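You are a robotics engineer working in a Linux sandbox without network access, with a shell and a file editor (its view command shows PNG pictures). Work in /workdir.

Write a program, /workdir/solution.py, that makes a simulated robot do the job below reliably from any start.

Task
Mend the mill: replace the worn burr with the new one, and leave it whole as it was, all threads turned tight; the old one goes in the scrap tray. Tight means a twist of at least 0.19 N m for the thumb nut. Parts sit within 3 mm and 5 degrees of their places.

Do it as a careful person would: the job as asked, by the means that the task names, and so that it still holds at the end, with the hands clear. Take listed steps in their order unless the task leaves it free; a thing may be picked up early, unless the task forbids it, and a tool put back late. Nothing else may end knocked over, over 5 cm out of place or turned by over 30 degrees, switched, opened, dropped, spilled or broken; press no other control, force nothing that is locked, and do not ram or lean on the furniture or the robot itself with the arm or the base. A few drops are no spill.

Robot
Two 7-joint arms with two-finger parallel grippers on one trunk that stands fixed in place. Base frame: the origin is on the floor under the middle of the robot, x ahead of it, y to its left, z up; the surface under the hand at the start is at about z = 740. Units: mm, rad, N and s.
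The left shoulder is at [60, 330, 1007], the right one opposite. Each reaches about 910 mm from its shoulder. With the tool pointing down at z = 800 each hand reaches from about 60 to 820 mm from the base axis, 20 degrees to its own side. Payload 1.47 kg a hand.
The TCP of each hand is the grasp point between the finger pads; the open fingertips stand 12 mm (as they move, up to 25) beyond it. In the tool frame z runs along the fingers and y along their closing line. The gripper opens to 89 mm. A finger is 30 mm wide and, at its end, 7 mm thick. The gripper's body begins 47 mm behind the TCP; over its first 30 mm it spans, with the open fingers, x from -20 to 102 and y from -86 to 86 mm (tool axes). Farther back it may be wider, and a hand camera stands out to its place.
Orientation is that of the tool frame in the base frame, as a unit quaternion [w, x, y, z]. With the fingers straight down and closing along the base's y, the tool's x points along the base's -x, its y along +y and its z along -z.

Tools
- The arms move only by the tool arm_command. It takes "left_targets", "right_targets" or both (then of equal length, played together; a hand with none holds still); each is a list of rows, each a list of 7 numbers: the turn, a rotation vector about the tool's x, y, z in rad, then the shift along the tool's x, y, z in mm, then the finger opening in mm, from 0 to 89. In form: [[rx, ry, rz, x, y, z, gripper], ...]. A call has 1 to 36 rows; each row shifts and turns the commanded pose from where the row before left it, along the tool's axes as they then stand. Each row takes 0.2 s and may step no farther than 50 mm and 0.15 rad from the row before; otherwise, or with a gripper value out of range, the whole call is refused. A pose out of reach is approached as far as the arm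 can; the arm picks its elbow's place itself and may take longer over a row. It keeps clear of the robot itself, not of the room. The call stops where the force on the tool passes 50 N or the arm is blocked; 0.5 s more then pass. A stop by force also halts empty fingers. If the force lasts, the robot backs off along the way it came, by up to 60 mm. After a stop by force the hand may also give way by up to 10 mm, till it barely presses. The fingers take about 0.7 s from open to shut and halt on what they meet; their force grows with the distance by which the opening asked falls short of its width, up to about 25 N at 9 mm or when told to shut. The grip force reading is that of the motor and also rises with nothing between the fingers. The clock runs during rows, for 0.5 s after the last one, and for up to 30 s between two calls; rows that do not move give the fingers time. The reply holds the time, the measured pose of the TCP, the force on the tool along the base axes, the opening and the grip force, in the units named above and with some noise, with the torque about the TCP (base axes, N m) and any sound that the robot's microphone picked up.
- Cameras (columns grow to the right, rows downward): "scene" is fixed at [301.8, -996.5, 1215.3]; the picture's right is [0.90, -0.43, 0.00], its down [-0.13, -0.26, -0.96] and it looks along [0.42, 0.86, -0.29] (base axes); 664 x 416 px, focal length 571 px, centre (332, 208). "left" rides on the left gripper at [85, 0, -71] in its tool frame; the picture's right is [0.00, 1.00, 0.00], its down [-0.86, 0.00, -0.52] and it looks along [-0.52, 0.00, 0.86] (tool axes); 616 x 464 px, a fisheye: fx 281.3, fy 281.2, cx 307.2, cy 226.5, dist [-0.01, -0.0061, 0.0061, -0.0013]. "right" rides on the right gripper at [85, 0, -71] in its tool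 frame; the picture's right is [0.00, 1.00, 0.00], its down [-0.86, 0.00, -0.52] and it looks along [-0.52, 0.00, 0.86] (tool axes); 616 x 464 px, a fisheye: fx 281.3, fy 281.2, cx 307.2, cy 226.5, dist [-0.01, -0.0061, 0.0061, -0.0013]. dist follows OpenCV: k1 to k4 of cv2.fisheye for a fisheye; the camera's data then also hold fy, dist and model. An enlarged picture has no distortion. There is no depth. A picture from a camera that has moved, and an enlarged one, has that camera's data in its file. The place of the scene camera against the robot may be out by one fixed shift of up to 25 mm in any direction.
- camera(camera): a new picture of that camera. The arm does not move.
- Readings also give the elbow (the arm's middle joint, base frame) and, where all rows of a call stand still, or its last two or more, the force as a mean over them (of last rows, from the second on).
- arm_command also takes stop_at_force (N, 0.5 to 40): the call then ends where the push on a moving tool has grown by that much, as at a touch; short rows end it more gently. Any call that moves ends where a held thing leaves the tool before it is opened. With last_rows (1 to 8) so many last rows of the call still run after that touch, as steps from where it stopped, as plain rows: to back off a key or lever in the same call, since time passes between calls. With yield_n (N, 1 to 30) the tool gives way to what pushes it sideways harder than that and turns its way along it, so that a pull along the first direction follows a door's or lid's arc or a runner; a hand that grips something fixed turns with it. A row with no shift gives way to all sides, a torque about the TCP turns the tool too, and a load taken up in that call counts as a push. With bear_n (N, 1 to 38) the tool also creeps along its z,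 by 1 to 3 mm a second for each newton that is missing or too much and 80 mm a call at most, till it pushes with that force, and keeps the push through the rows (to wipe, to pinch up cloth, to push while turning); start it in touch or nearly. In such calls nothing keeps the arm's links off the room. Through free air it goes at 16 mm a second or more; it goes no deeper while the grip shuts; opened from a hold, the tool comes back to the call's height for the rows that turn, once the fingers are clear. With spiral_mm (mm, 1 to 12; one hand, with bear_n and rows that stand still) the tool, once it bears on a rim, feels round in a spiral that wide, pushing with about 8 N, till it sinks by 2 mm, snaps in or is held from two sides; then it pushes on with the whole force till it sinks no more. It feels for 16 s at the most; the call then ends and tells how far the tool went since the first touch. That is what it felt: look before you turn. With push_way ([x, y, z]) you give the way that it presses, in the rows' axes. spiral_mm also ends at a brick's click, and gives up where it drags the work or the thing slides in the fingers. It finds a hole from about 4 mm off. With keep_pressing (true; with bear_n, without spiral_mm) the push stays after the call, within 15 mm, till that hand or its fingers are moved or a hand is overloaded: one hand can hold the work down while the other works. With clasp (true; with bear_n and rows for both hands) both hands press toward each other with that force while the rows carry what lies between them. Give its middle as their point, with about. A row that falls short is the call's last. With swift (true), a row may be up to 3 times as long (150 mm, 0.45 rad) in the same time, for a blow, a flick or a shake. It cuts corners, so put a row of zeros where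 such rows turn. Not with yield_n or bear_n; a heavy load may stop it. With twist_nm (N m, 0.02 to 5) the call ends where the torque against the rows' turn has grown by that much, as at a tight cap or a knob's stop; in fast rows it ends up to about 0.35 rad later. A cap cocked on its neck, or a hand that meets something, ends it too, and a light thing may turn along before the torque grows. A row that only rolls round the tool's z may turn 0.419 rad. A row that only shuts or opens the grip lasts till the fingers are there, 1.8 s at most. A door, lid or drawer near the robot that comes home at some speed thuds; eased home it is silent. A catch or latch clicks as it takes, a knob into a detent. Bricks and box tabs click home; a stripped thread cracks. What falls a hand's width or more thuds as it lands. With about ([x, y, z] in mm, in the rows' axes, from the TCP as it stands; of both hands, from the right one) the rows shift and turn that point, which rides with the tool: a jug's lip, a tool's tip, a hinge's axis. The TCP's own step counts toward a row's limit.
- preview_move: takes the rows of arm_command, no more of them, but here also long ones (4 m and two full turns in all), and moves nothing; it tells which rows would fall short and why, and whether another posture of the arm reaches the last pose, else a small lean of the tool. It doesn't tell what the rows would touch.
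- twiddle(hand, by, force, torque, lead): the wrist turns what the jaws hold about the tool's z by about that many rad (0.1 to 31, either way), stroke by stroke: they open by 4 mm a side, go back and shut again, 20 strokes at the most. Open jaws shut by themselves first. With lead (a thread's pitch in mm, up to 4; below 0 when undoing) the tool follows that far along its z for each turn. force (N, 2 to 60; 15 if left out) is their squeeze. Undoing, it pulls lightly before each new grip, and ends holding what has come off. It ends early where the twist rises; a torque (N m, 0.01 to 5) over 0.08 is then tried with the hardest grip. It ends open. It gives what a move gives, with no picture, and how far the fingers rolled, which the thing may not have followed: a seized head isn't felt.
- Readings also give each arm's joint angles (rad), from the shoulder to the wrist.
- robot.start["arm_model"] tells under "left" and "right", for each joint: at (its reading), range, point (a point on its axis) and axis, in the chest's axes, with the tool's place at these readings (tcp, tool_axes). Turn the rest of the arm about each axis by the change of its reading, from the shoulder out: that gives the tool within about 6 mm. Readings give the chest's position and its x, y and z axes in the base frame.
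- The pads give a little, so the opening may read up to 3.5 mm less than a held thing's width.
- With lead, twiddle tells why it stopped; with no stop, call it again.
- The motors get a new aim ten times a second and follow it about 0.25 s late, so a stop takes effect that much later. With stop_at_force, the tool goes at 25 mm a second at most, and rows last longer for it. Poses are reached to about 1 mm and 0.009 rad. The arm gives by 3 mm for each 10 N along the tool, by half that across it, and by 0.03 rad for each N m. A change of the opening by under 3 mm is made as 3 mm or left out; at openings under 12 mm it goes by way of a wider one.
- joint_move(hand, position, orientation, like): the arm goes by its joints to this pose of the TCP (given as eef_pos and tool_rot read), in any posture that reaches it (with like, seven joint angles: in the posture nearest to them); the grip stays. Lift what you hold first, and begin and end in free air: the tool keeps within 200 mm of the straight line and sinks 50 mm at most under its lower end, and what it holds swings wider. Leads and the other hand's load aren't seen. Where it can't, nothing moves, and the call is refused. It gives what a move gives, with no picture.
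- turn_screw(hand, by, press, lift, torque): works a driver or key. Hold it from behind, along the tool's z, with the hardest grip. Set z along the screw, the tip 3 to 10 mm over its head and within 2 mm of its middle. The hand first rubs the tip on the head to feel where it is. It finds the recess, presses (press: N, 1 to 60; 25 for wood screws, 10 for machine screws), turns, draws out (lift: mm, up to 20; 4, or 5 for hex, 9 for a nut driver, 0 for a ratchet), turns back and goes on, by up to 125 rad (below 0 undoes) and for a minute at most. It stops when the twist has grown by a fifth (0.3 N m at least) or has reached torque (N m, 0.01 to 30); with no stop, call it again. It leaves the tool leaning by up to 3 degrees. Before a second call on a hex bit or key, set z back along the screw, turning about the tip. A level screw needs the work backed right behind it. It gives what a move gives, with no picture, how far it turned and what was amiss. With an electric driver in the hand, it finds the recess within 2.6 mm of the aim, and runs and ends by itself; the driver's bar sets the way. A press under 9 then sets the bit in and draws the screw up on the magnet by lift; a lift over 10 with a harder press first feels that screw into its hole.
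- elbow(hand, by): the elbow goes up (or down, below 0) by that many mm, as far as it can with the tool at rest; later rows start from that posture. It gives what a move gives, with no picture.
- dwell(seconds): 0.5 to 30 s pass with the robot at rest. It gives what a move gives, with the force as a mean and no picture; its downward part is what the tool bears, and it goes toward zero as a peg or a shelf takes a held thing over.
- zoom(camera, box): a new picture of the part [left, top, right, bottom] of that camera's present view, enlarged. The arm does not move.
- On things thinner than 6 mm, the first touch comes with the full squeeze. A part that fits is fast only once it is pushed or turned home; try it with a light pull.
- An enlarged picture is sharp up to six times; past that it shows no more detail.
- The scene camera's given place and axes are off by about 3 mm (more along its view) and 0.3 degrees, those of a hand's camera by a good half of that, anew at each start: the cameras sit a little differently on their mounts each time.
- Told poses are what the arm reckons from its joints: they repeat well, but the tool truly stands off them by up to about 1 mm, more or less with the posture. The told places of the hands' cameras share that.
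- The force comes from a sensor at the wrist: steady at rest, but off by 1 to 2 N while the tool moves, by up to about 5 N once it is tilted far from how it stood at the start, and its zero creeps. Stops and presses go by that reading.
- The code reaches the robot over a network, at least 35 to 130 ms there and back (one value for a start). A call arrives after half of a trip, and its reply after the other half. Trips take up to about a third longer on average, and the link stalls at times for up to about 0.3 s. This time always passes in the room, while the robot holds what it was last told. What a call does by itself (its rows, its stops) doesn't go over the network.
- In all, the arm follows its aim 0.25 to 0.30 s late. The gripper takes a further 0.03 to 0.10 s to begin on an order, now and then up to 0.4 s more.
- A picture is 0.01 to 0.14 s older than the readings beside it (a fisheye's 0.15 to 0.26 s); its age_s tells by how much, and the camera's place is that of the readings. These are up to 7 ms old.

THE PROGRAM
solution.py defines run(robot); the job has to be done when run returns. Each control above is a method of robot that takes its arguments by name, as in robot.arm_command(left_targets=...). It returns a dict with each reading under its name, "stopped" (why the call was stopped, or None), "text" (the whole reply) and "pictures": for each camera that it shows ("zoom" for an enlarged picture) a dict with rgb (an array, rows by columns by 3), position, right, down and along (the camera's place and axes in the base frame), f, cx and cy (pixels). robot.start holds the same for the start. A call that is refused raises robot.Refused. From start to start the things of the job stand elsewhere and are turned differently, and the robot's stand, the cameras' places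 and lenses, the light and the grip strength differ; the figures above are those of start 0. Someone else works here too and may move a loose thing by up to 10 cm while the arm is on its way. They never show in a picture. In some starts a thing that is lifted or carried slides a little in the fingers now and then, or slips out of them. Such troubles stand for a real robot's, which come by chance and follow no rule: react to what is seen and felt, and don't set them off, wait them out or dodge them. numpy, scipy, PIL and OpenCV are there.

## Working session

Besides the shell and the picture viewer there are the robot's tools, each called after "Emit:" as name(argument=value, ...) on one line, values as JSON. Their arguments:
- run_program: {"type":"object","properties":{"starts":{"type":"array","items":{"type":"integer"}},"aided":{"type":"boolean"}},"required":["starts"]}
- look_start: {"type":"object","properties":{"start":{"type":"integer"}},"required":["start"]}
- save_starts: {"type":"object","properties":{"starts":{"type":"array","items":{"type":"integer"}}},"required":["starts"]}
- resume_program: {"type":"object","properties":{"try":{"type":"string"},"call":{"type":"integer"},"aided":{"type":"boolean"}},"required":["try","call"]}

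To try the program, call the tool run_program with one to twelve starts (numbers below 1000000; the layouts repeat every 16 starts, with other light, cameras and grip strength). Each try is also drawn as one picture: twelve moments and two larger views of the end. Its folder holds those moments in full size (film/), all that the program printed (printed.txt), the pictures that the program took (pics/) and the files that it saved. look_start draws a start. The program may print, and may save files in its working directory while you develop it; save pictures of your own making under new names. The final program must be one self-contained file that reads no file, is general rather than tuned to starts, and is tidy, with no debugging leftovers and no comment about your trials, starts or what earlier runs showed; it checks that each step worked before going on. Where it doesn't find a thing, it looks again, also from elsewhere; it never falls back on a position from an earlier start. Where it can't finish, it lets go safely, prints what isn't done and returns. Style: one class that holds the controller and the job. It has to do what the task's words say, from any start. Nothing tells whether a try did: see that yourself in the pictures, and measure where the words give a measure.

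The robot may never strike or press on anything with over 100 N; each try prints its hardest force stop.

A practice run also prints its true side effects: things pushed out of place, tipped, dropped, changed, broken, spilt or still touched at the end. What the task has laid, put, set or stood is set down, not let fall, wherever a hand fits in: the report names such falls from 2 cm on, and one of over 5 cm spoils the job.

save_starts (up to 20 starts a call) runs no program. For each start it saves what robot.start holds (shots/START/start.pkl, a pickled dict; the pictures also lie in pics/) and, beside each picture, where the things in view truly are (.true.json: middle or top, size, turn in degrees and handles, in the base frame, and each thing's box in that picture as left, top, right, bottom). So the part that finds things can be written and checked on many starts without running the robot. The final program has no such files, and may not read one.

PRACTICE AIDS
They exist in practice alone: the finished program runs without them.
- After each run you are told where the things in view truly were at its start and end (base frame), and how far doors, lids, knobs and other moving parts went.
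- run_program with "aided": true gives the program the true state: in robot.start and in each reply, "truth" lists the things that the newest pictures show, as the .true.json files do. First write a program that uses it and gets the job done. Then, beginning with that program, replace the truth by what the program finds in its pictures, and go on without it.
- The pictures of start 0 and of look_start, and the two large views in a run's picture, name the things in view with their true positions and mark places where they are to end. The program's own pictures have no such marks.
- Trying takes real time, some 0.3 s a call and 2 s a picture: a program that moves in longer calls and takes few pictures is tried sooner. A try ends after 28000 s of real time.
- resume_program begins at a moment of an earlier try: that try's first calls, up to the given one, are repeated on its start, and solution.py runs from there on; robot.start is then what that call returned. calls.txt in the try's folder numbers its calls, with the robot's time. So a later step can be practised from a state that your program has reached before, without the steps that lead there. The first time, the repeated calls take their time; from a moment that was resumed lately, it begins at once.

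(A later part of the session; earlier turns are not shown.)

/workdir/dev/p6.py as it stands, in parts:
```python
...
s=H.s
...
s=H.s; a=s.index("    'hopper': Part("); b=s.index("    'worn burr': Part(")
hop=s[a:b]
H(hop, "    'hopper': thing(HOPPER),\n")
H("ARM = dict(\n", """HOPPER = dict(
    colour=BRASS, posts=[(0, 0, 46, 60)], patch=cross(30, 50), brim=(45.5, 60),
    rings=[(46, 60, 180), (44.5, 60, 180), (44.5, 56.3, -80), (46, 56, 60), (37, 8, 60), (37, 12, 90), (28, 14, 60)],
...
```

Emit:
run_program(starts=[100,101,102,103,104,105,106,107,108,109,110,111])

```text
start 100: the program ran to its end; ended at 593 s after 359 calls; force stops 0; side effects: none; picture: runs/047_start100/film.png
truly, at the start (base frame, mm): new burr middle [667.0, -224.0, 763.0], turned 15.0 degrees; brass hopper middle [630.0, -10.0, 839.0], turned -90.0 degrees; mill crank middle [630.0, -53.0, 902.0], turned -90.0 degrees; thumb nut middle [630.0, -10.0, 905.0], turned -90.0 degrees; worn burr middle [630.0, -10.0, 828.0], turned -90.0 degrees; scrap top [562.0, 375.0, 744.0], turned -68.0 degrees; scrap tray middle [562.0, 375.0, 752.0], turned -68.0 degrees
truly, at the end (base frame, mm): new burr middle [630.0, -11.0, 828.0], turned 17.0 degrees; brass hopper middle [630.0, -9.0, 839.0], turned -61.0 degrees; mill crank middle [629.0, -53.0, 902.0], turned -91.0 degrees; thumb nut middle [630.0, -10.0, 905.0], turned -60.0 degrees; worn burr middle [564.0, 377.0, 767.0], turned -90.0 degrees; scrap top [562.0, 375.0, 744.0], turned -68.0 degrees; scrap tray middle [562.0, 375.0, 752.0], turned -68.0 degrees; leaflet middle [873.0, -258.0, 873.0], turned -96.0 degrees
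Trying again: the hopper is not in the fingers.
The thumb nut is tightened to 0.24 N m.
The mill is mended.

start 101: the program ran to its end; ended at 616 s after 359 calls; force stops 0; side effects: none; picture: runs/047_start101/film.png
truly, at the start (base frame, mm): new burr middle [749.0, -268.0, 763.0], turned 0.0 degrees; brass hopper middle [630.0, -60.0, 839.0], turned -90.0 degrees; mill crank middle [630.0, -103.0, 902.0], turned -90.0 degrees; thumb nut middle [630.0, -60.0, 905.0], turned -90.0 degrees; worn burr middle [630.0, -60.0, 828.0], turned -90.0 degrees; scrap top [596.0, 277.0, 744.0], turned -113.0 degrees
truly, at the end (base frame, mm): new burr middle [631.0, -60.0, 828.0], turned 0.0 degrees; brass hopper middle [629.0, -60.0, 839.0], turned -87.0 degrees; mill crank middle [630.0, -103.0, 902.0], turned -91.0 degrees; thumb nut middle [630.0, -60.0, 905.0], turned 167.0 degrees; worn burr middle [597.0, 276.0, 767.0], turned -90.0 degrees; scrap top [596.0, 277.0, 744.0], turned -113.0 degrees; scrap tray middle [596.0, 277.0, 752.0], turned -113.0 degrees
Trying again: the thumb nut is not in the fingers.
The thumb nut is tightened to 0.28 N m.
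The mill is mended.

start 102: the program ran to its end; ended at 554 s after 360 calls; force stops 0; side effects: none; picture: runs/047_start102/film.png
truly, at the start (base frame, mm): new burr middle [443.0, -148.0, 763.0], turned -129.0 degrees; brass hopper middle [630.0, -60.0, 839.0], turned -90.0 degrees; mill crank middle [630.0, -103.0, 902.0], turned -90.0 degrees; thumb nut middle [630.0, -60.0, 905.0], turned -90.0 degrees; worn burr middle [630.0, -60.0, 828.0], turned -90.0 degrees; scrap top [628.0, 373.0, 744.0], turned -125.0 degrees
truly, at the end (base frame, mm): new burr middle [630.0, -60.0, 828.0], turned -126.0 degrees; brass hopper middle [630.0, -60.0, 839.0], turned -93.0 degrees; mill crank middle [630.0, -103.0, 902.0], turned -91.0 degrees; thumb nut middle [630.0, -60.0, 905.0], turned -17.0 degrees; worn burr middle [630.0, 373.0, 767.0], turned -90.0 degrees; scrap top [628.0, 373.0, 744.0], turned -125.0 degrees; scrap tray middle [628.0, 373.0, 752.0], turned -125.0 degrees; leaflet middle [827.0, -311.0, 873.0], turned -84.0 degrees
The thumb nut is tightened to 0.34 N m.
The mill is mended.

start 103: the program ran to its end; ended at 546 s after 332 calls; force stops 0; side effects: none; picture: runs/047_start103/film.png
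truly, at the start (base frame, mm): new burr middle [607.0, -302.0, 763.0], turned -10.0 degrees; brass hopper middle [630.0, -110.0, 839.0], turned -90.0 degrees; mill crank middle [630.0, -153.0, 902.0], turned -90.0 degrees; thumb nut middle [630.0, -110.0, 905.0], turned -90.0 degrees; worn burr middle [630.0, -110.0, 828.0], turned -90.0 degrees; scrap top [619.0, 211.0, 744.0], turned -101.0 degrees
truly, at the end (base frame, mm): new burr middle [630.0, -110.0, 828.0], turned -20.0 degrees; brass hopper middle [631.0, -111.0, 839.0], turned -89.0 degrees; mill crank middle [630.0, -153.0, 902.0], turned -91.0 degrees; thumb nut middle [630.0, -110.0, 905.0], turned -40.0 degrees; worn burr middle [620.0, 211.0, 767.0], turned -99.0 degrees; scrap top [619.0, 211.0, 744.0], turned -101.0 degrees; scrap tray middle [619.0, 211.0, 752.0], turned -101.0 degrees; leaflet middle [833.0, -307.0, 873.0], turned -85.0 degrees
The thumb nut is tightened to 0.35 N m.
The mill is mended.

start 104: the program ran to its end; ended at 643 s after 367 calls; force stops 0; side effects: none; picture: runs/047_start104/film.png
truly, at the start (base frame, mm): new burr middle [591.0, -83.0, 763.0], turned 66.0 degrees; brass hopper middle [630.0, 40.0, 839.0], turned -90.0 degrees; mill crank middle [630.0, -3.0, 902.0], turned -90.0 degrees; thumb nut middle [630.0, 40.0, 905.0], turned -90.0 degrees; worn burr middle [630.0, 40.0, 828.0], turned -90.0 degrees; scrap top [431.0, 402.0, 744.0], turned -85.0 degrees
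truly, at the end (base frame, mm): new burr middle [630.0, 40.0, 828.0], turned 55.0 degrees; brass hopper middle [630.0, 40.0, 839.0], turned 52.0 degrees; mill crank middle [630.0, -3.0, 902.0], turned -90.0 degrees; thumb nut middle [630.0, 40.0, 905.0], turned -79.0 degrees; worn burr middle [433.0, 399.0, 767.0], turned -90.0 degrees; scrap top [431.0, 402.0, 744.0], turned -85.0 degrees; scrap tray middle [431.0, 402.0, 752.0], turned -85.0 degrees; leaflet middle [856.0, -214.0, 873.0], turned -76.0 degrees
Trying again: the worn burr is not where it was.
Trying again: the hopper is not in the fingers.
The thumb nut is tightened to 0.31 N m.
The mill is mended.

start 105: the program ran to its end; ended at 922 s after 463 calls; force stops 0; side effects: none; picture: runs/047_start105/film.png
truly, at the start (base frame, mm): new burr middle [821.0, -169.0, 763.0], turned -142.0 degrees; brass hopper middle [680.0, -160.0, 839.0], turned -90.0 degrees; mill crank middle [680.0, -203.0, 902.0], turned -90.0 degrees; thumb nut middle [680.0, -160.0, 905.0], turned -90.0 degrees; worn burr middle [680.0, -160.0, 828.0], turned -90.0 degrees; scrap top [522.0, 212.0, 744.0], turned -84.0 degrees
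truly, at the end (base frame, mm): new burr middle [680.0, -160.0, 828.0], turned -92.0 degrees; brass hopper middle [680.0, -159.0, 839.0], turned -93.0 degrees; mill crank middle [680.0, -203.0, 902.0], turned -90.0 degrees; thumb nut middle [680.0, -160.0, 905.0], turned -34.0 degrees; worn burr middle [523.0, 212.0, 767.0], turned -90.0 degrees; scrap top [522.0, 212.0, 744.0], turned -84.0 degrees; scrap tray middle [522.0, 212.0, 752.0], turned -84.0 degrees; leaflet middle [889.0, -519.0, 873.0], turned -79.0 degrees
Trying again: the new burr is not where it was.
Trying again: the crank is not in the fingers.
Trying again: the crank is not in the fingers.
Trying again: the crank does not stand upright yet.
The thumb nut is tightened to 0.28 N m.
The mill is mended.

start 106: the program ran to its end; ended at 545 s after 334 calls; force stops 0; side effects: none; picture: runs/047_start106/film.png
truly, at the start (base frame, mm): new burr middle [582.0, -264.0, 763.0], turned -148.0 degrees; brass hopper middle [630.0, -10.0, 839.0], turned -90.0 degrees; mill crank middle [630.0, -53.0, 902.0], turned -90.0 degrees; thumb nut middle [630.0, -10.0, 905.0], turned -90.0 degrees; worn burr middle [630.0, -10.0, 828.0], turned -90.0 degrees; scrap top [573.0, 317.0, 744.0], turned -138.0 degrees
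truly, at the end (base frame, mm): new burr middle [630.0, -10.0, 828.0], turned -148.0 degrees; brass hopper middle [630.0, -9.0, 839.0], turned -89.0 degrees; mill crank middle [630.0, -53.0, 902.0], turned -91.0 degrees; thumb nut middle [630.0, -10.0, 905.0], turned -69.0 degrees; worn burr middle [575.0, 316.0, 767.0], turned -90.0 degrees; scrap top [573.0, 317.0, 744.0], turned -138.0 degrees; scrap tray middle [573.0, 317.0, 752.0], turned -138.0 degrees; leaflet middle [891.0, -369.0, 873.0], turned -103.0 degrees
The thumb nut is tightened to 0.26 N m.
The mill is mended.

start 107: the program ran to its end; ended at 584 s after 348 calls; force stops 0; side effects: none; picture: runs/047_start107/film.png
truly, at the start (base frame, mm): new burr middle [630.0, -239.0, 763.0], turned -140.0 degrees; brass hopper middle [680.0, -110.0, 839.0], turned -90.0 degrees; mill crank middle [680.0, -153.0, 902.0], turned -90.0 degrees; thumb nut middle [680.0, -110.0, 905.0], turned -90.0 degrees; worn burr middle [680.0, -110.0, 828.0], turned -90.0 degrees; scrap top [603.0, 367.0, 744.0], turned -120.0 degrees
truly, at the end (base frame, mm): new burr middle [680.0, -110.0, 828.0], turned -126.0 degrees; brass hopper middle [681.0, -109.0, 839.0], turned -90.0 degrees; mill crank middle [680.0, -153.0, 902.0], turned -91.0 degrees; thumb nut middle [680.0, -110.0, 905.0], turned -29.0 degrees; worn burr middle [606.0, 366.0, 767.0], turned -90.0 degrees; scrap top [603.0, 367.0, 744.0], turned -120.0 degrees; scrap tray middle [603.0, 367.0, 752.0], turned -120.0 degrees
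The thumb nut is tightened to 0.37 N m.
The mill is mended.

start 108: the program ran to its end; ended at 672 s after 376 calls; force stops 0; side effects: none; picture: runs/047_start108/film.png
truly, at the start (base frame, mm): new burr middle [662.0, -217.0, 763.0], turned 18.0 degrees; brass hopper middle [630.0, -110.0, 839.0], turned -90.0 degrees; mill crank middle [630.0, -153.0, 902.0], turned -90.0 degrees; thumb nut middle [630.0, -110.0, 905.0], turned -90.0 degrees; worn burr middle [630.0, -110.0, 828.0], turned -90.0 degrees; scrap top [413.0, 194.0, 744.0], turned -128.0 degrees; scrap tray middle [413.0, 194.0, 752.0], turned -128.0 degrees
truly, at the end (base frame, mm): new burr middle [630.0, -110.0, 828.0], turned 108.0 degrees; brass hopper middle [631.0, -109.0, 839.0], turned -94.0 degrees; mill crank middle [630.0, -153.0, 902.0], turned -91.0 degrees; thumb nut middle [630.0, -110.0, 905.0], turned 68.0 degrees; worn burr middle [414.0, 195.0, 767.0], turned -90.0 degrees; scrap top [413.0, 194.0, 744.0], turned -128.0 degrees; scrap tray middle [413.0, 194.0, 752.0], turned -128.0 degrees
Trying again: the thumb nut is not in the fingers.
Trying again: the new burr is not where it was.
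The thumb nut is tightened to 0.28 N m.
The mill is mended.

start 109: the program ran to its end; ended at 678 s after 388 calls; force stops 0; side effects: none; picture: runs/047_start109/film.png
truly, at the start (base frame, mm): new burr middle [627.0, -311.0, 763.0], turned 70.0 degrees; brass hopper middle [680.0, -110.0, 839.0], turned -90.0 degrees; mill crank middle [680.0, -153.0, 902.0], turned -90.0 degrees; thumb nut middle [680.0, -110.0, 905.0], turned -90.0 degrees; worn burr middle [680.0, -110.0, 828.0], turned -90.0 degrees; scrap top [696.0, 260.0, 744.0], turned -138.0 degrees
truly, at the end (base frame, mm): new burr middle [679.0, -110.0, 828.0], turned 69.0 degrees; brass hopper middle [680.0, -110.0, 839.0], turned -89.0 degrees; mill crank middle [680.0, -153.0, 902.0], turned -91.0 degrees; thumb nut middle [680.0, -110.0, 905.0], turned -47.0 degrees; worn burr middle [694.0, 260.0, 767.0], turned -90.0 degrees; scrap top [696.0, 260.0, 744.0], turned -138.0 degrees; scrap tray middle [696.0, 260.0, 752.0], turned -138.0 degrees
Trying again: the thumb nut is not in the fingers.
The thumb nut is tightened to 0.30 N m.
The mill is mended.

start 110: the program ran to its end; ended at 585 s after 354 calls; force stops 0; side effects: none; picture: runs/047_start110/film.png
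truly, at the start (base frame, mm): new burr middle [642.0, -121.0, 763.0], turned 180.0 degrees; brass hopper middle [630.0, 40.0, 839.0], turned -90.0 degrees; mill crank middle [630.0, -3.0, 902.0], turned -90.0 degrees; thumb nut middle [630.0, 40.0, 905.0], turned -90.0 degrees; worn burr middle [630.0, 40.0, 828.0], turned -90.0 degrees; scrap top [485.0, 496.0, 744.0], turned -73.0 degrees
truly, at the end (base frame, mm): new burr middle [631.0, 40.0, 828.0], turned 179.0 degrees; brass hopper middle [630.0, 40.0, 839.0], turned -89.0 degrees; mill crank middle [630.0, -3.0, 902.0], turned -91.0 degrees; thumb nut middle [630.0, 40.0, 905.0], turned -82.0 degrees; worn burr middle [489.0, 491.0, 767.0], turned -90.0 degrees; scrap top [485.0, 496.0, 744.0], turned -73.0 degrees; scrap tray middle [485.0, 496.0, 752.0], turned -73.0 degrees
Trying again: the worn burr is not in the fingers.
The thumb nut is tightened to 0.28 N m.
The mill is mended.

start 111: the program ran to its end; ended at 551 s after 328 calls; force stops 0; side effects: none; picture: runs/047_start111/film.png
truly, at the start (base frame, mm): new burr middle [615.0, -215.0, 763.0], turned -98.0 degrees; brass hopper middle [630.0, -10.0, 839.0], turned -90.0 degrees; mill crank middle [630.0, -53.0, 902.0], turned -90.0 degrees; thumb nut middle [630.0, -10.0, 905.0], turned -90.0 degrees; worn burr middle [630.0, -10.0, 828.0], turned -90.0 degrees; scrap top [441.0, 332.0, 744.0], turned -76.0 degrees
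truly, at the end (base frame, mm): new burr middle [630.0, -10.0, 828.0], turned -96.0 degrees; brass hopper middle [631.0, -10.0, 839.0], turned -94.0 degrees; mill crank middle [630.0, -53.0, 902.0], turned -91.0 degrees; thumb nut middle [630.0, -10.0, 905.0], turned -68.0 degrees; worn burr middle [442.0, 330.0, 767.0], turned -90.0 degrees; scrap top [441.0, 332.0, 744.0], turned -76.0 degrees; scrap tray middle [441.0, 332.0, 752.0], turned -76.0 degrees
The thumb nut is tightened to 0.31 N m.
The mill is mended.
```

View /workdir/runs/047_start104/film.png

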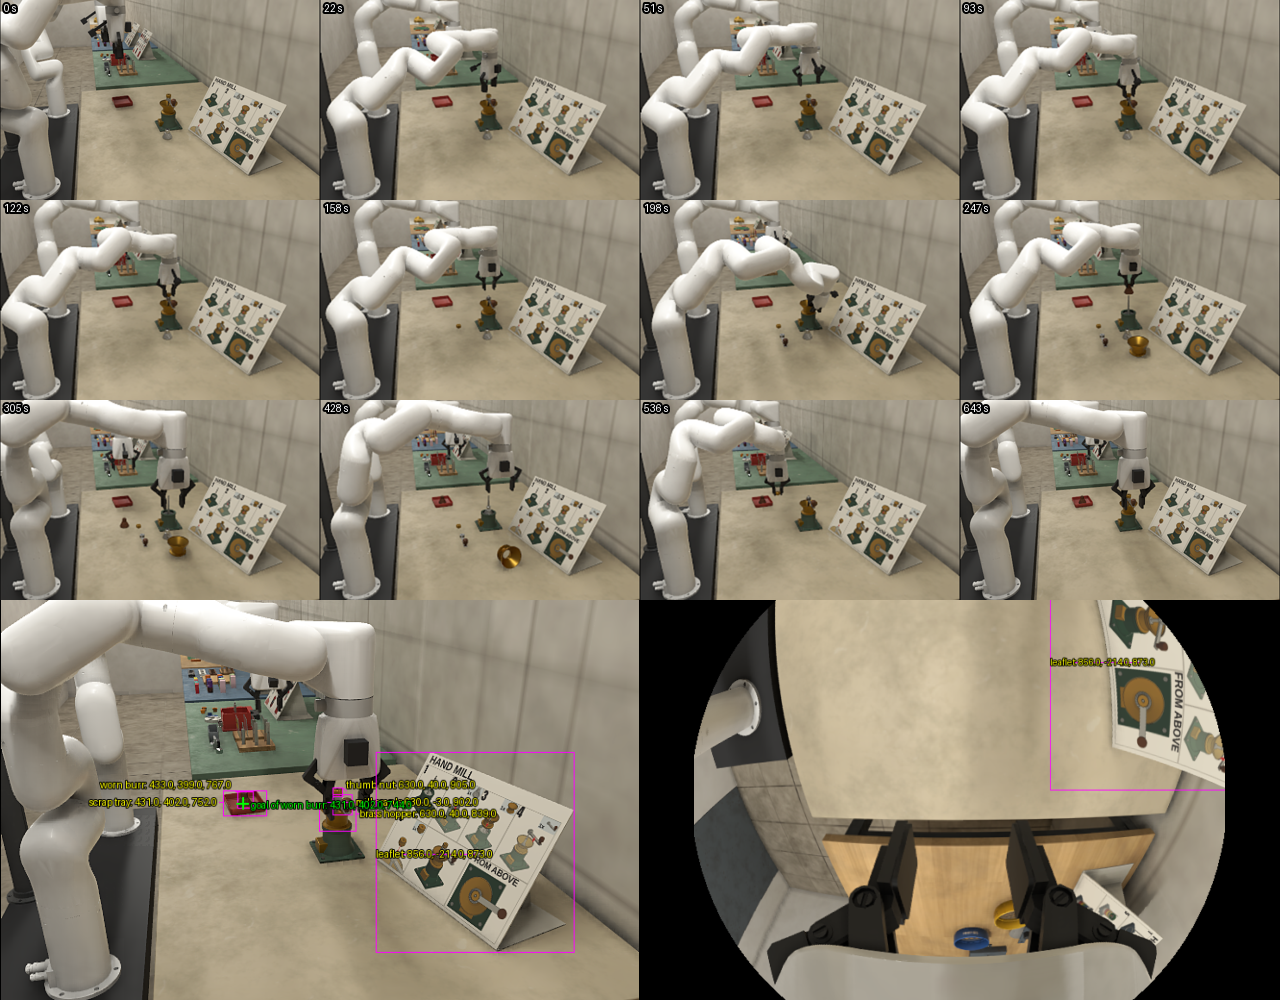

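View /workdir/runs/047_start105/film.png

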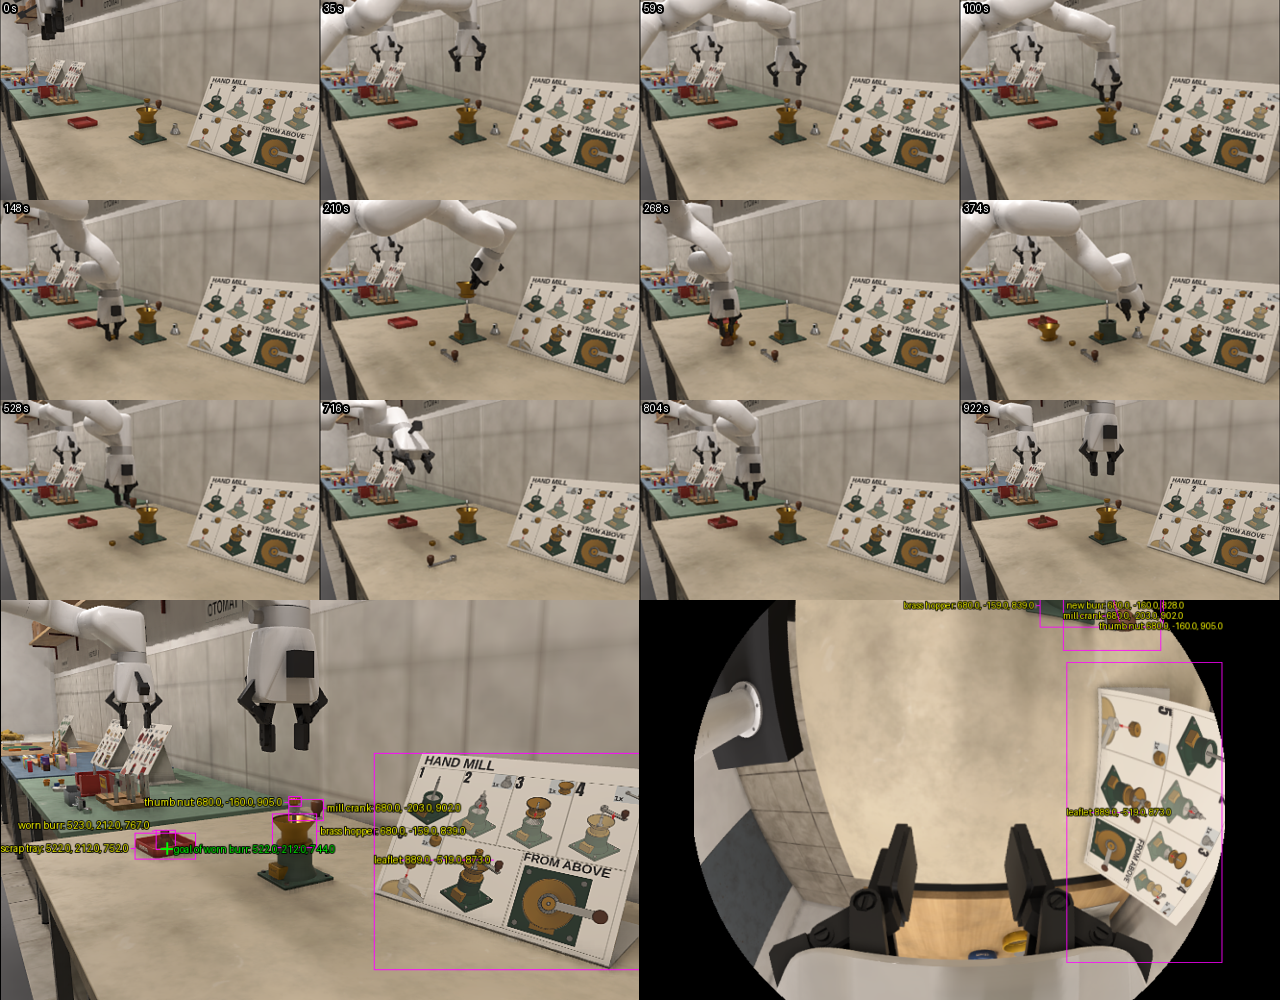

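```bash
cd /workdir; ls runs/047_start104 runs/047_start104/film; ls runs/047_start104/pics | tail -8; cat runs/047_start105/printed.txt
```

```text
runs/047_start104:
calls.txt
film
film.png
pics
printed.txt
solution.py

runs/047_start104/film:
00_0s.png
01_22s.png
02_51s.png
03_93s.png
04_122s.png
05_158s.png
06_198s.png
07_247s.png
08_305s.png
09_428s.png
10_536s.png
11_643s.png
355_zoom.json
355_zoom.png
365_zoom.json
365_zoom.png
410_zoom.json
410_zoom.png
413_zoom.json
413_zoom.png
Trying again: the new burr is not where it was.
Trying again: the crank is not in the fingers.
Trying again: the crank is not in the fingers.
Trying again: the crank does not stand upright yet.
The thumb nut is tightened to 0.28 N m.
The mill is mended.
```

```bash
cd /workdir && cat > dev/last.py <<'E'
import sys,glob,cv2,numpy as np
ims=[]
for d in sorted(glob.glob(f'runs/{sys.argv[1]}_start*')):
    f=sorted(glob.glob(d+'/pics/*_zoom.png'),key=lambda s:int(s.split('/')[-1].split('_')[0]))[-1]
    im=cv2.resize(cv2.imread(f),(320,320)); cv2.putText(im,d.split('start')[1],(5,22),0,0.7,(255,255,255),2); ims.append(im)
while len(ims)%4: ims.append(0*ims[0])
cv2.imwrite('pics/last.png',np.vstack([np.hstack(ims[i:i+4]) for i in range(0,len(ims),4)]))
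E
python dev/last.py 047
```

```text
(no output)
```

View /workdir/pics/last.png

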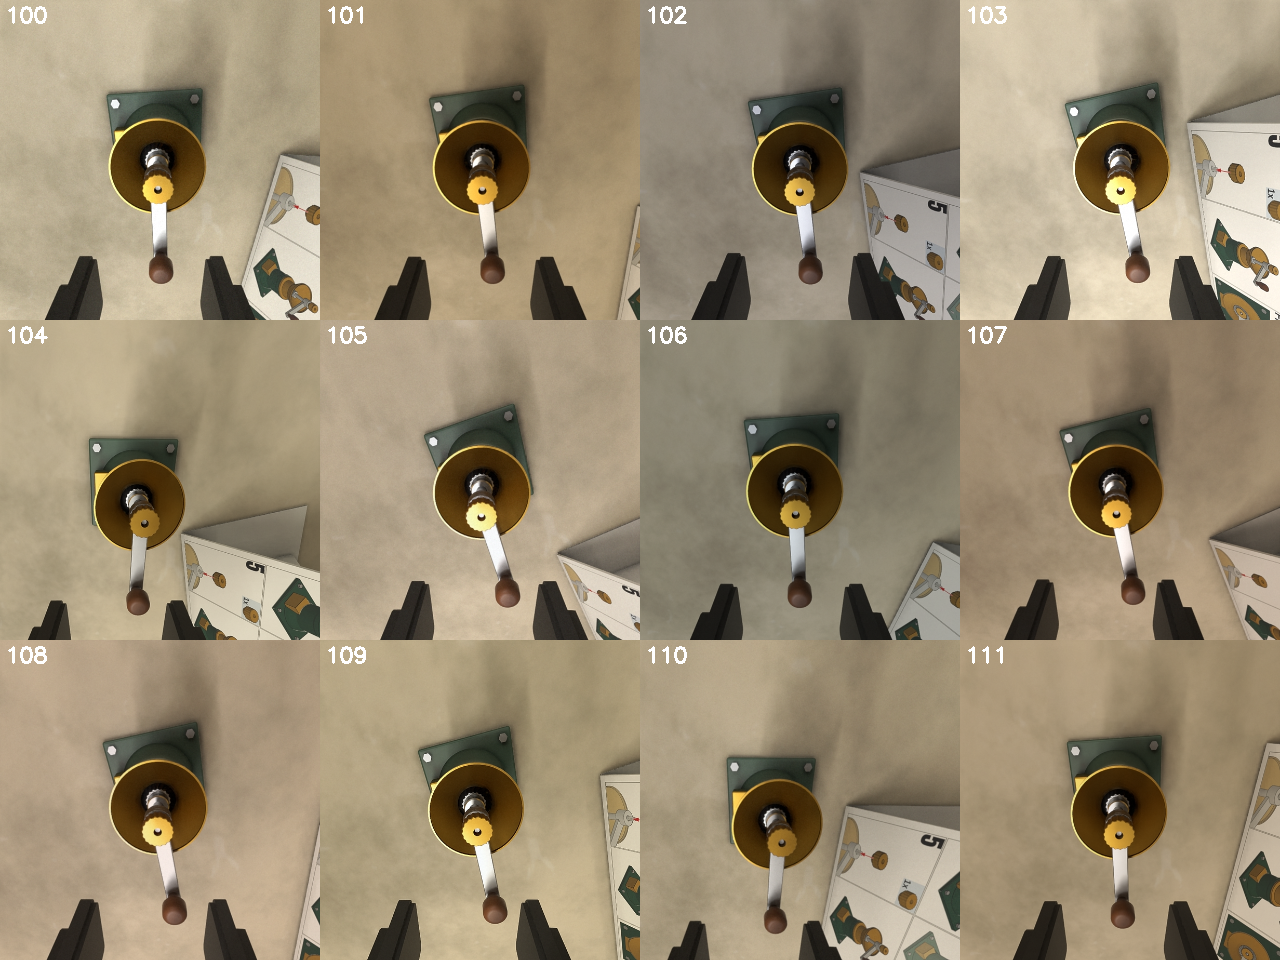

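Emit:
run_program(starts=[112,113,114,115,128,129,130,131,116,117,120,121])

```text
start 112: the program ran to its end; ended at 542 s after 332 calls; force stops 0; side effects: none; picture: runs/048_start112/film.png
truly, at the start (base frame, mm): new burr middle [655.0, -271.0, 763.0], turned -21.0 degrees; brass hopper middle [680.0, -110.0, 839.0], turned -90.0 degrees; mill crank middle [680.0, -153.0, 902.0], turned -90.0 degrees; thumb nut middle [680.0, -110.0, 905.0], turned -90.0 degrees; worn burr middle [680.0, -110.0, 828.0], turned -90.0 degrees; scrap top [583.0, 268.0, 744.0], turned -121.0 degrees
truly, at the end (base frame, mm): new burr middle [680.0, -110.0, 828.0], turned -18.0 degrees; brass hopper middle [680.0, -109.0, 839.0], turned -90.0 degrees; mill crank middle [679.0, -153.0, 902.0], turned -91.0 degrees; thumb nut middle [680.0, -110.0, 905.0], turned -17.0 degrees; worn burr middle [586.0, 268.0, 767.0], turned -90.0 degrees; scrap top [583.0, 268.0, 744.0], turned -121.0 degrees; scrap tray middle [583.0, 268.0, 752.0], turned -121.0 degrees
The thumb nut is tightened to 0.37 N m.
The mill is mended.

start 113: the program ran to its end; ended at 601 s after 358 calls; force stops 0; side effects: none; picture: runs/048_start113/film.png
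truly, at the start (base frame, mm): new burr middle [709.0, -311.0, 763.0], turned 55.0 degrees; brass hopper middle [630.0, -110.0, 839.0], turned -90.0 degrees; mill crank middle [630.0, -153.0, 902.0], turned -90.0 degrees; thumb nut middle [630.0, -110.0, 905.0], turned -90.0 degrees; worn burr middle [630.0, -110.0, 828.0], turned -90.0 degrees; scrap top [536.0, 254.0, 744.0], turned -85.0 degrees; scrap tray middle [536.0, 254.0, 752.0], turned -85.0 degrees
truly, at the end (base frame, mm): new burr middle [630.0, -110.0, 828.0], turned 111.0 degrees; brass hopper middle [630.0, -109.0, 839.0], turned -89.0 degrees; mill crank middle [630.0, -153.0, 902.0], turned -91.0 degrees; thumb nut middle [630.0, -110.0, 905.0], turned -24.0 degrees; worn burr middle [537.0, 254.0, 767.0], turned -90.0 degrees; scrap top [536.0, 254.0, 744.0], turned -85.0 degrees; scrap tray middle [536.0, 254.0, 752.0], turned -85.0 degrees
Trying again: the new burr is not in the fingers.
The thumb nut is tightened to 0.27 N m.
The mill is mended.

start 114: the program ran to its end; ended at 650 s after 380 calls; force stops 0; side effects: none; picture: runs/048_start114/film.png
truly, at the start (base frame, mm): new burr middle [736.0, -70.0, 763.0], turned -176.0 degrees; brass hopper middle [630.0, -10.0, 839.0], turned -90.0 degrees; mill crank middle [630.0, -53.0, 902.0], turned -90.0 degrees; thumb nut middle [630.0, -10.0, 905.0], turned -90.0 degrees; worn burr middle [630.0, -10.0, 828.0], turned -90.0 degrees; scrap top [476.0, 398.0, 744.0], turned -76.0 degrees
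truly, at the end (base frame, mm): new burr middle [630.0, -10.0, 828.0], turned -159.0 degrees; brass hopper middle [630.0, -9.0, 839.0], turned -69.0 degrees; mill crank middle [630.0, -53.0, 902.0], turned -91.0 degrees; thumb nut middle [630.0, -10.0, 905.0], turned -68.0 degrees; worn burr middle [478.0, 399.0, 767.0], turned -100.0 degrees; scrap top [477.0, 398.0, 744.0], turned -76.0 degrees; scrap tray middle [477.0, 398.0, 752.0], turned -76.0 degrees
Trying again: the hopper is not in the fingers.
Trying again: the worn burr is not in the fingers.
The thumb nut is tightened to 0.25 N m.
The mill is mended.

start 115: the program ran to its end; ended at 596 s after 350 calls; force stops 0; side effects: none; picture: runs/048_start115/film.png
truly, at the start (base frame, mm): new burr middle [534.0, -170.0, 763.0], turned 54.0 degrees; brass hopper middle [630.0, -60.0, 839.0], turned -90.0 degrees; mill crank middle [630.0, -103.0, 902.0], turned -90.0 degrees; thumb nut middle [630.0, -60.0, 905.0], turned -90.0 degrees; worn burr middle [630.0, -60.0, 828.0], turned -90.0 degrees; scrap top [622.0, 381.0, 744.0], turned -87.0 degrees
truly, at the end (base frame, mm): new burr middle [630.0, -61.0, 828.0], turned 54.0 degrees; brass hopper middle [631.0, -60.0, 839.0], turned -72.0 degrees; mill crank middle [630.0, -103.0, 902.0], turned -90.0 degrees; thumb nut middle [630.0, -60.0, 905.0], turned -74.0 degrees; worn burr middle [623.0, 382.0, 767.0], turned -89.0 degrees; scrap top [622.0, 381.0, 744.0], turned -87.0 degrees; scrap tray middle [622.0, 381.0, 752.0], turned -87.0 degrees; leaflet middle [865.0, -378.0, 873.0], turned -97.0 degrees
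Trying again: the worn burr is not where it was.
The thumb nut is tightened to 0.29 N m.
The mill is mended.

start 128: the program ran to its end; ended at 521 s after 324 calls; force stops 0; side effects: none; picture: runs/048_start128/film.png
truly, at the start (base frame, mm): new burr middle [655.0, -271.0, 763.0], turned -21.0 degrees; brass hopper middle [680.0, -110.0, 839.0], turned -90.0 degrees; mill crank middle [680.0, -153.0, 902.0], turned -90.0 degrees; thumb nut middle [680.0, -110.0, 905.0], turned -90.0 degrees; worn burr middle [680.0, -110.0, 828.0], turned -90.0 degrees; scrap top [583.0, 268.0, 744.0], turned -121.0 degrees; scrap tray middle [583.0, 268.0, 752.0], turned -121.0 degrees
truly, at the end (base frame, mm): new burr middle [680.0, -111.0, 828.0], turned -19.0 degrees; brass hopper middle [680.0, -111.0, 839.0], turned -93.0 degrees; mill crank middle [680.0, -153.0, 902.0], turned -91.0 degrees; thumb nut middle [680.0, -110.0, 905.0], turned -34.0 degrees; worn burr middle [585.0, 267.0, 767.0], turned -90.0 degrees; scrap top [583.0, 268.0, 744.0], turned -121.0 degrees; scrap tray middle [583.0, 268.0, 752.0], turned -121.0 degrees
The thumb nut is tightened to 0.29 N m.
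The mill is mended.

start 129: the program ran to its end; ended at 562 s after 345 calls; force stops 0; side effects: none; picture: runs/048_start129/film.png
truly, at the start (base frame, mm): new burr middle [709.0, -311.0, 763.0], turned 55.0 degrees; brass hopper middle [630.0, -110.0, 839.0], turned -90.0 degrees; mill crank middle [630.0, -153.0, 902.0], turned -90.0 degrees; thumb nut middle [630.0, -110.0, 905.0], turned -90.0 degrees; worn burr middle [630.0, -110.0, 828.0], turned -90.0 degrees; scrap top [536.0, 254.0, 744.0], turned -85.0 degrees; scrap tray middle [536.0, 254.0, 752.0], turned -85.0 degrees
truly, at the end (base frame, mm): new burr middle [630.0, -110.0, 828.0], turned 33.0 degrees; brass hopper middle [631.0, -109.0, 839.0], turned -92.0 degrees; mill crank middle [630.0, -153.0, 902.0], turned -90.0 degrees; thumb nut middle [630.0, -110.0, 905.0], turned -38.0 degrees; worn burr middle [536.0, 254.0, 767.0], turned -90.0 degrees; scrap top [536.0, 254.0, 744.0], turned -85.0 degrees; scrap tray middle [536.0, 254.0, 752.0], turned -85.0 degrees
Trying again: the new burr is not where it was.
The thumb nut is tightened to 0.40 N m.
The mill is mended.

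start 130: the program ran to its end; ended at 538 s after 327 calls; force stops 0; side effects: none; picture: runs/048_start130/film.png
truly, at the start (base frame, mm): new burr middle [736.0, -70.0, 763.0], turned -176.0 degrees; brass hopper middle [630.0, -10.0, 839.0], turned -90.0 degrees; mill crank middle [630.0, -53.0, 902.0], turned -90.0 degrees; thumb nut middle [630.0, -10.0, 905.0], turned -90.0 degrees; worn burr middle [630.0, -10.0, 828.0], turned -90.0 degrees; scrap top [476.0, 398.0, 744.0], turned -76.0 degrees
truly, at the end (base frame, mm): new burr middle [630.0, -10.0, 828.0], turned -163.0 degrees; brass hopper middle [630.0, -11.0, 839.0], turned -89.0 degrees; mill crank middle [630.0, -53.0, 902.0], turned -91.0 degrees; thumb nut middle [630.0, -10.0, 905.0], turned -81.0 degrees; worn burr middle [479.0, 395.0, 767.0], turned -90.0 degrees; scrap top [477.0, 398.0, 744.0], turned -76.0 degrees; scrap tray middle [477.0, 398.0, 752.0], turned -76.0 degrees
The thumb nut is tightened to 0.33 N m.
The mill is mended.

start 131: the program ran to its end; ended at 555 s after 344 calls; force stops 0; side effects: none; picture: runs/048_start131/film.png
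truly, at the start (base frame, mm): new burr middle [534.0, -170.0, 763.0], turned 54.0 degrees; brass hopper middle [630.0, -60.0, 839.0], turned -90.0 degrees; mill crank middle [630.0, -103.0, 902.0], turned -90.0 degrees; thumb nut middle [630.0, -60.0, 905.0], turned -90.0 degrees; worn burr middle [630.0, -60.0, 828.0], turned -90.0 degrees; scrap top [622.0, 381.0, 744.0], turned -87.0 degrees
truly, at the end (base frame, mm): new burr middle [630.0, -60.0, 828.0], turned 54.0 degrees; brass hopper middle [630.0, -59.0, 839.0], turned -70.0 degrees; mill crank middle [629.0, -103.0, 902.0], turned -91.0 degrees; thumb nut middle [630.0, -60.0, 905.0], turned -79.0 degrees; worn burr middle [623.0, 381.0, 767.0], turned -90.0 degrees; scrap top [622.0, 381.0, 744.0], turned -87.0 degrees; scrap tray middle [622.0, 381.0, 752.0], turned -87.0 degrees; leaflet middle [865.0, -378.0, 873.0], turned -97.0 degrees
The thumb nut is tightened to 0.35 N m.
The mill is mended.

start 116: the program ran to its end; ended at 525 s after 329 calls; force stops 0; side effects: none; picture: runs/048_start116/film.png
truly, at the start (base frame, mm): new burr middle [667.0, -224.0, 763.0], turned 15.0 degrees; brass hopper middle [630.0, -10.0, 839.0], turned -90.0 degrees; mill crank middle [630.0, -53.0, 902.0], turned -90.0 degrees; thumb nut middle [630.0, -10.0, 905.0], turned -90.0 degrees; worn burr middle [630.0, -10.0, 828.0], turned -90.0 degrees; scrap top [562.0, 375.0, 744.0], turned -68.0 degrees; scrap tray middle [562.0, 375.0, 752.0], turned -68.0 degrees
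truly, at the end (base frame, mm): new burr middle [630.0, -10.0, 828.0], turned 18.0 degrees; brass hopper middle [629.0, -9.0, 839.0], turned -91.0 degrees; mill crank middle [630.0, -53.0, 902.0], turned -90.0 degrees; thumb nut middle [630.0, -10.0, 905.0], turned -76.0 degrees; worn burr middle [562.0, 373.0, 767.0], turned -90.0 degrees; scrap top [562.0, 375.0, 744.0], turned -68.0 degrees; scrap tray middle [562.0, 375.0, 752.0], turned -68.0 degrees; leaflet middle [873.0, -258.0, 873.0], turned -96.0 degrees
The thumb nut is tightened to 0.36 N m.
The mill is mended.

start 117: the program ran to its end; ended at 619 s after 368 calls; force stops 0; side effects: none; picture: runs/048_start117/film.png
truly, at the start (base frame, mm): new burr middle [749.0, -268.0, 763.0], turned 0.0 degrees; brass hopper middle [630.0, -60.0, 839.0], turned -90.0 degrees; mill crank middle [630.0, -103.0, 902.0], turned -90.0 degrees; thumb nut middle [630.0, -60.0, 905.0], turned -90.0 degrees; worn burr middle [630.0, -60.0, 828.0], turned -90.0 degrees; scrap top [596.0, 276.0, 744.0], turned -113.0 degrees; scrap tray middle [596.0, 276.0, 752.0], turned -113.0 degrees
truly, at the end (base frame, mm): new burr middle [630.0, -60.0, 828.0], turned 125.0 degrees; brass hopper middle [630.0, -61.0, 839.0], turned -93.0 degrees; mill crank middle [630.0, -103.0, 902.0], turned -91.0 degrees; thumb nut middle [630.0, -60.0, 905.0], turned 115.0 degrees; worn burr middle [598.0, 275.0, 767.0], turned -90.0 degrees; scrap top [596.0, 276.0, 744.0], turned -113.0 degrees; scrap tray middle [596.0, 276.0, 752.0], turned -113.0 degrees
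Trying again: the new burr is not in the fingers.
The thumb nut is tightened to 0.31 N m.
The mill is mended.

start 120: the program ran to its end; ended at 577 s after 351 calls; force stops 0; side effects: none; picture: runs/048_start120/film.png
truly, at the start (base frame, mm): new burr middle [591.0, -83.0, 763.0], turned 66.0 degrees; brass hopper middle [630.0, 40.0, 839.0], turned -90.0 degrees; mill crank middle [630.0, -3.0, 902.0], turned -90.0 degrees; thumb nut middle [630.0, 40.0, 905.0], turned -90.0 degrees; worn burr middle [630.0, 40.0, 828.0], turned -90.0 degrees; scrap top [431.0, 402.0, 744.0], turned -85.0 degrees
truly, at the end (base frame, mm): new burr middle [630.0, 40.0, 828.0], turned 55.0 degrees; brass hopper middle [631.0, 40.0, 839.0], turned -93.0 degrees; mill crank middle [630.0, -3.0, 902.0], turned -90.0 degrees; thumb nut middle [630.0, 40.0, 905.0], turned -85.0 degrees; worn burr middle [434.0, 401.0, 767.0], turned -90.0 degrees; scrap top [432.0, 402.0, 744.0], turned -85.0 degrees; scrap tray middle [432.0, 402.0, 752.0], turned -85.0 degrees; leaflet middle [856.0, -214.0, 873.0], turned -76.0 degrees
Trying again: the thumb nut is not in the fingers.
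The thumb nut is tightened to 0.30 N m.
The mill is mended.

start 121: the program ran to its end; ended at 608 s after 353 calls; force stops 0; side effects: none; picture: runs/048_start121/film.png
truly, at the start (base frame, mm): new burr middle [821.0, -169.0, 763.0], turned -142.0 degrees; brass hopper middle [680.0, -160.0, 839.0], turned -90.0 degrees; mill crank middle [680.0, -203.0, 902.0], turned -90.0 degrees; thumb nut middle [680.0, -160.0, 905.0], turned -90.0 degrees; worn burr middle [680.0, -160.0, 828.0], turned -90.0 degrees; scrap top [522.0, 212.0, 744.0], turned -84.0 degrees
truly, at the end (base frame, mm): new burr middle [680.0, -160.0, 828.0], turned -91.0 degrees; brass hopper middle [681.0, -159.0, 839.0], turned -90.0 degrees; mill crank middle [680.0, -203.0, 902.0], turned -91.0 degrees; thumb nut middle [680.0, -160.0, 905.0], turned -24.0 degrees; worn burr middle [524.0, 211.0, 767.0], turned -90.0 degrees; scrap top [522.0, 212.0, 744.0], turned -84.0 degrees; scrap tray middle [522.0, 212.0, 752.0], turned -84.0 degrees; leaflet middle [889.0, -519.0, 873.0], turned -79.0 degrees
The thumb nut is tightened to 0.34 N m.
The mill is mended.
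```

```bash
cd /workdir; cmp solution.py runs/048_start121/solution.py && echo "same as last run"; cat src/head.py src/job.py | cmp - solution.py && echo "final build"; awk 'length>120' solution.py | wc -l; grep -c "^class " solution.py; grep -n "open(\|pickle\|truth\|imwrite" solution.py; for d in runs/047_start* runs/048_start*; do echo "$(basename $d) lost=$(grep -c 'not in the fingers' $d/printed.txt) moved=$(grep -c 'not where it was' $d/printed.txt) other=$(grep 'Trying\|Setting\|Stopped\|Not home' $d/printed.txt | grep -vc 'not in the fingers\|not where it was') $(grep -o '0\.[0-9]* N m' $d/printed.txt)"; done; python dev/last.py 048
```

```text
same as last run
final build
0
1
047_start100 lost=1 moved=0 other=0 0.24 N m
047_start101 lost=1 moved=0 other=0 0.28 N m
047_start102 lost=0 moved=0 other=0 0.34 N m
047_start103 lost=0 moved=0 other=0 0.35 N m
047_start104 lost=1 moved=1 other=0 0.31 N m
047_start105 lost=2 moved=1 other=1 0.28 N m
047_start106 lost=0 moved=0 other=0 0.26 N m
047_start107 lost=0 moved=0 other=0 0.37 N m
047_start108 lost=1 moved=1 other=0 0.28 N m
047_start109 lost=1 moved=0 other=0 0.30 N m
047_start110 lost=1 moved=0 other=0 0.28 N m
047_start111 lost=0 moved=0 other=0 0.31 N m
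048_start112 lost=0 moved=0 other=0 0.37 N m
048_start113 lost=1 moved=0 other=0 0.27 N m
048_start114 lost=2 moved=0 other=0 0.25 N m
048_start115 lost=0 moved=1 other=0 0.29 N m
048_start116 lost=0 moved=0 other=0 0.36 N m
048_start117 lost=1 moved=0 other=0 0.31 N m
048_start120 lost=1 moved=0 other=0 0.30 N m
048_start121 lost=0 moved=0 other=0 0.34 N m
048_start128 lost=0 moved=0 other=0 0.29 N m
048_start129 lost=0 moved=1 other=0 0.40 N m
048_start130 lost=0 moved=0 other=0 0.33 N m
048_start131 lost=0 moved=0 other=0 0.35 N m
```

View /workdir/pics/last.png

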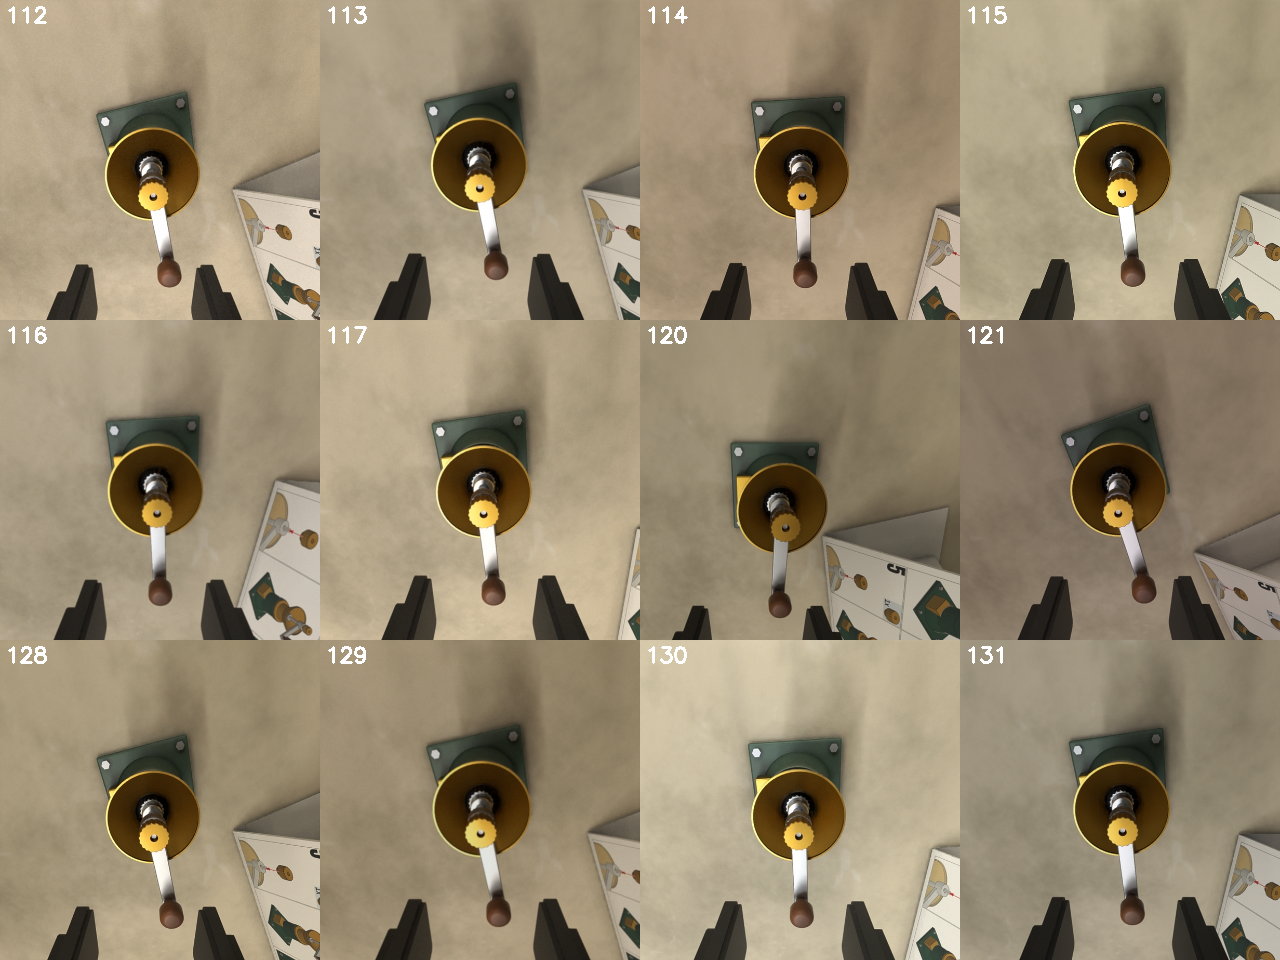

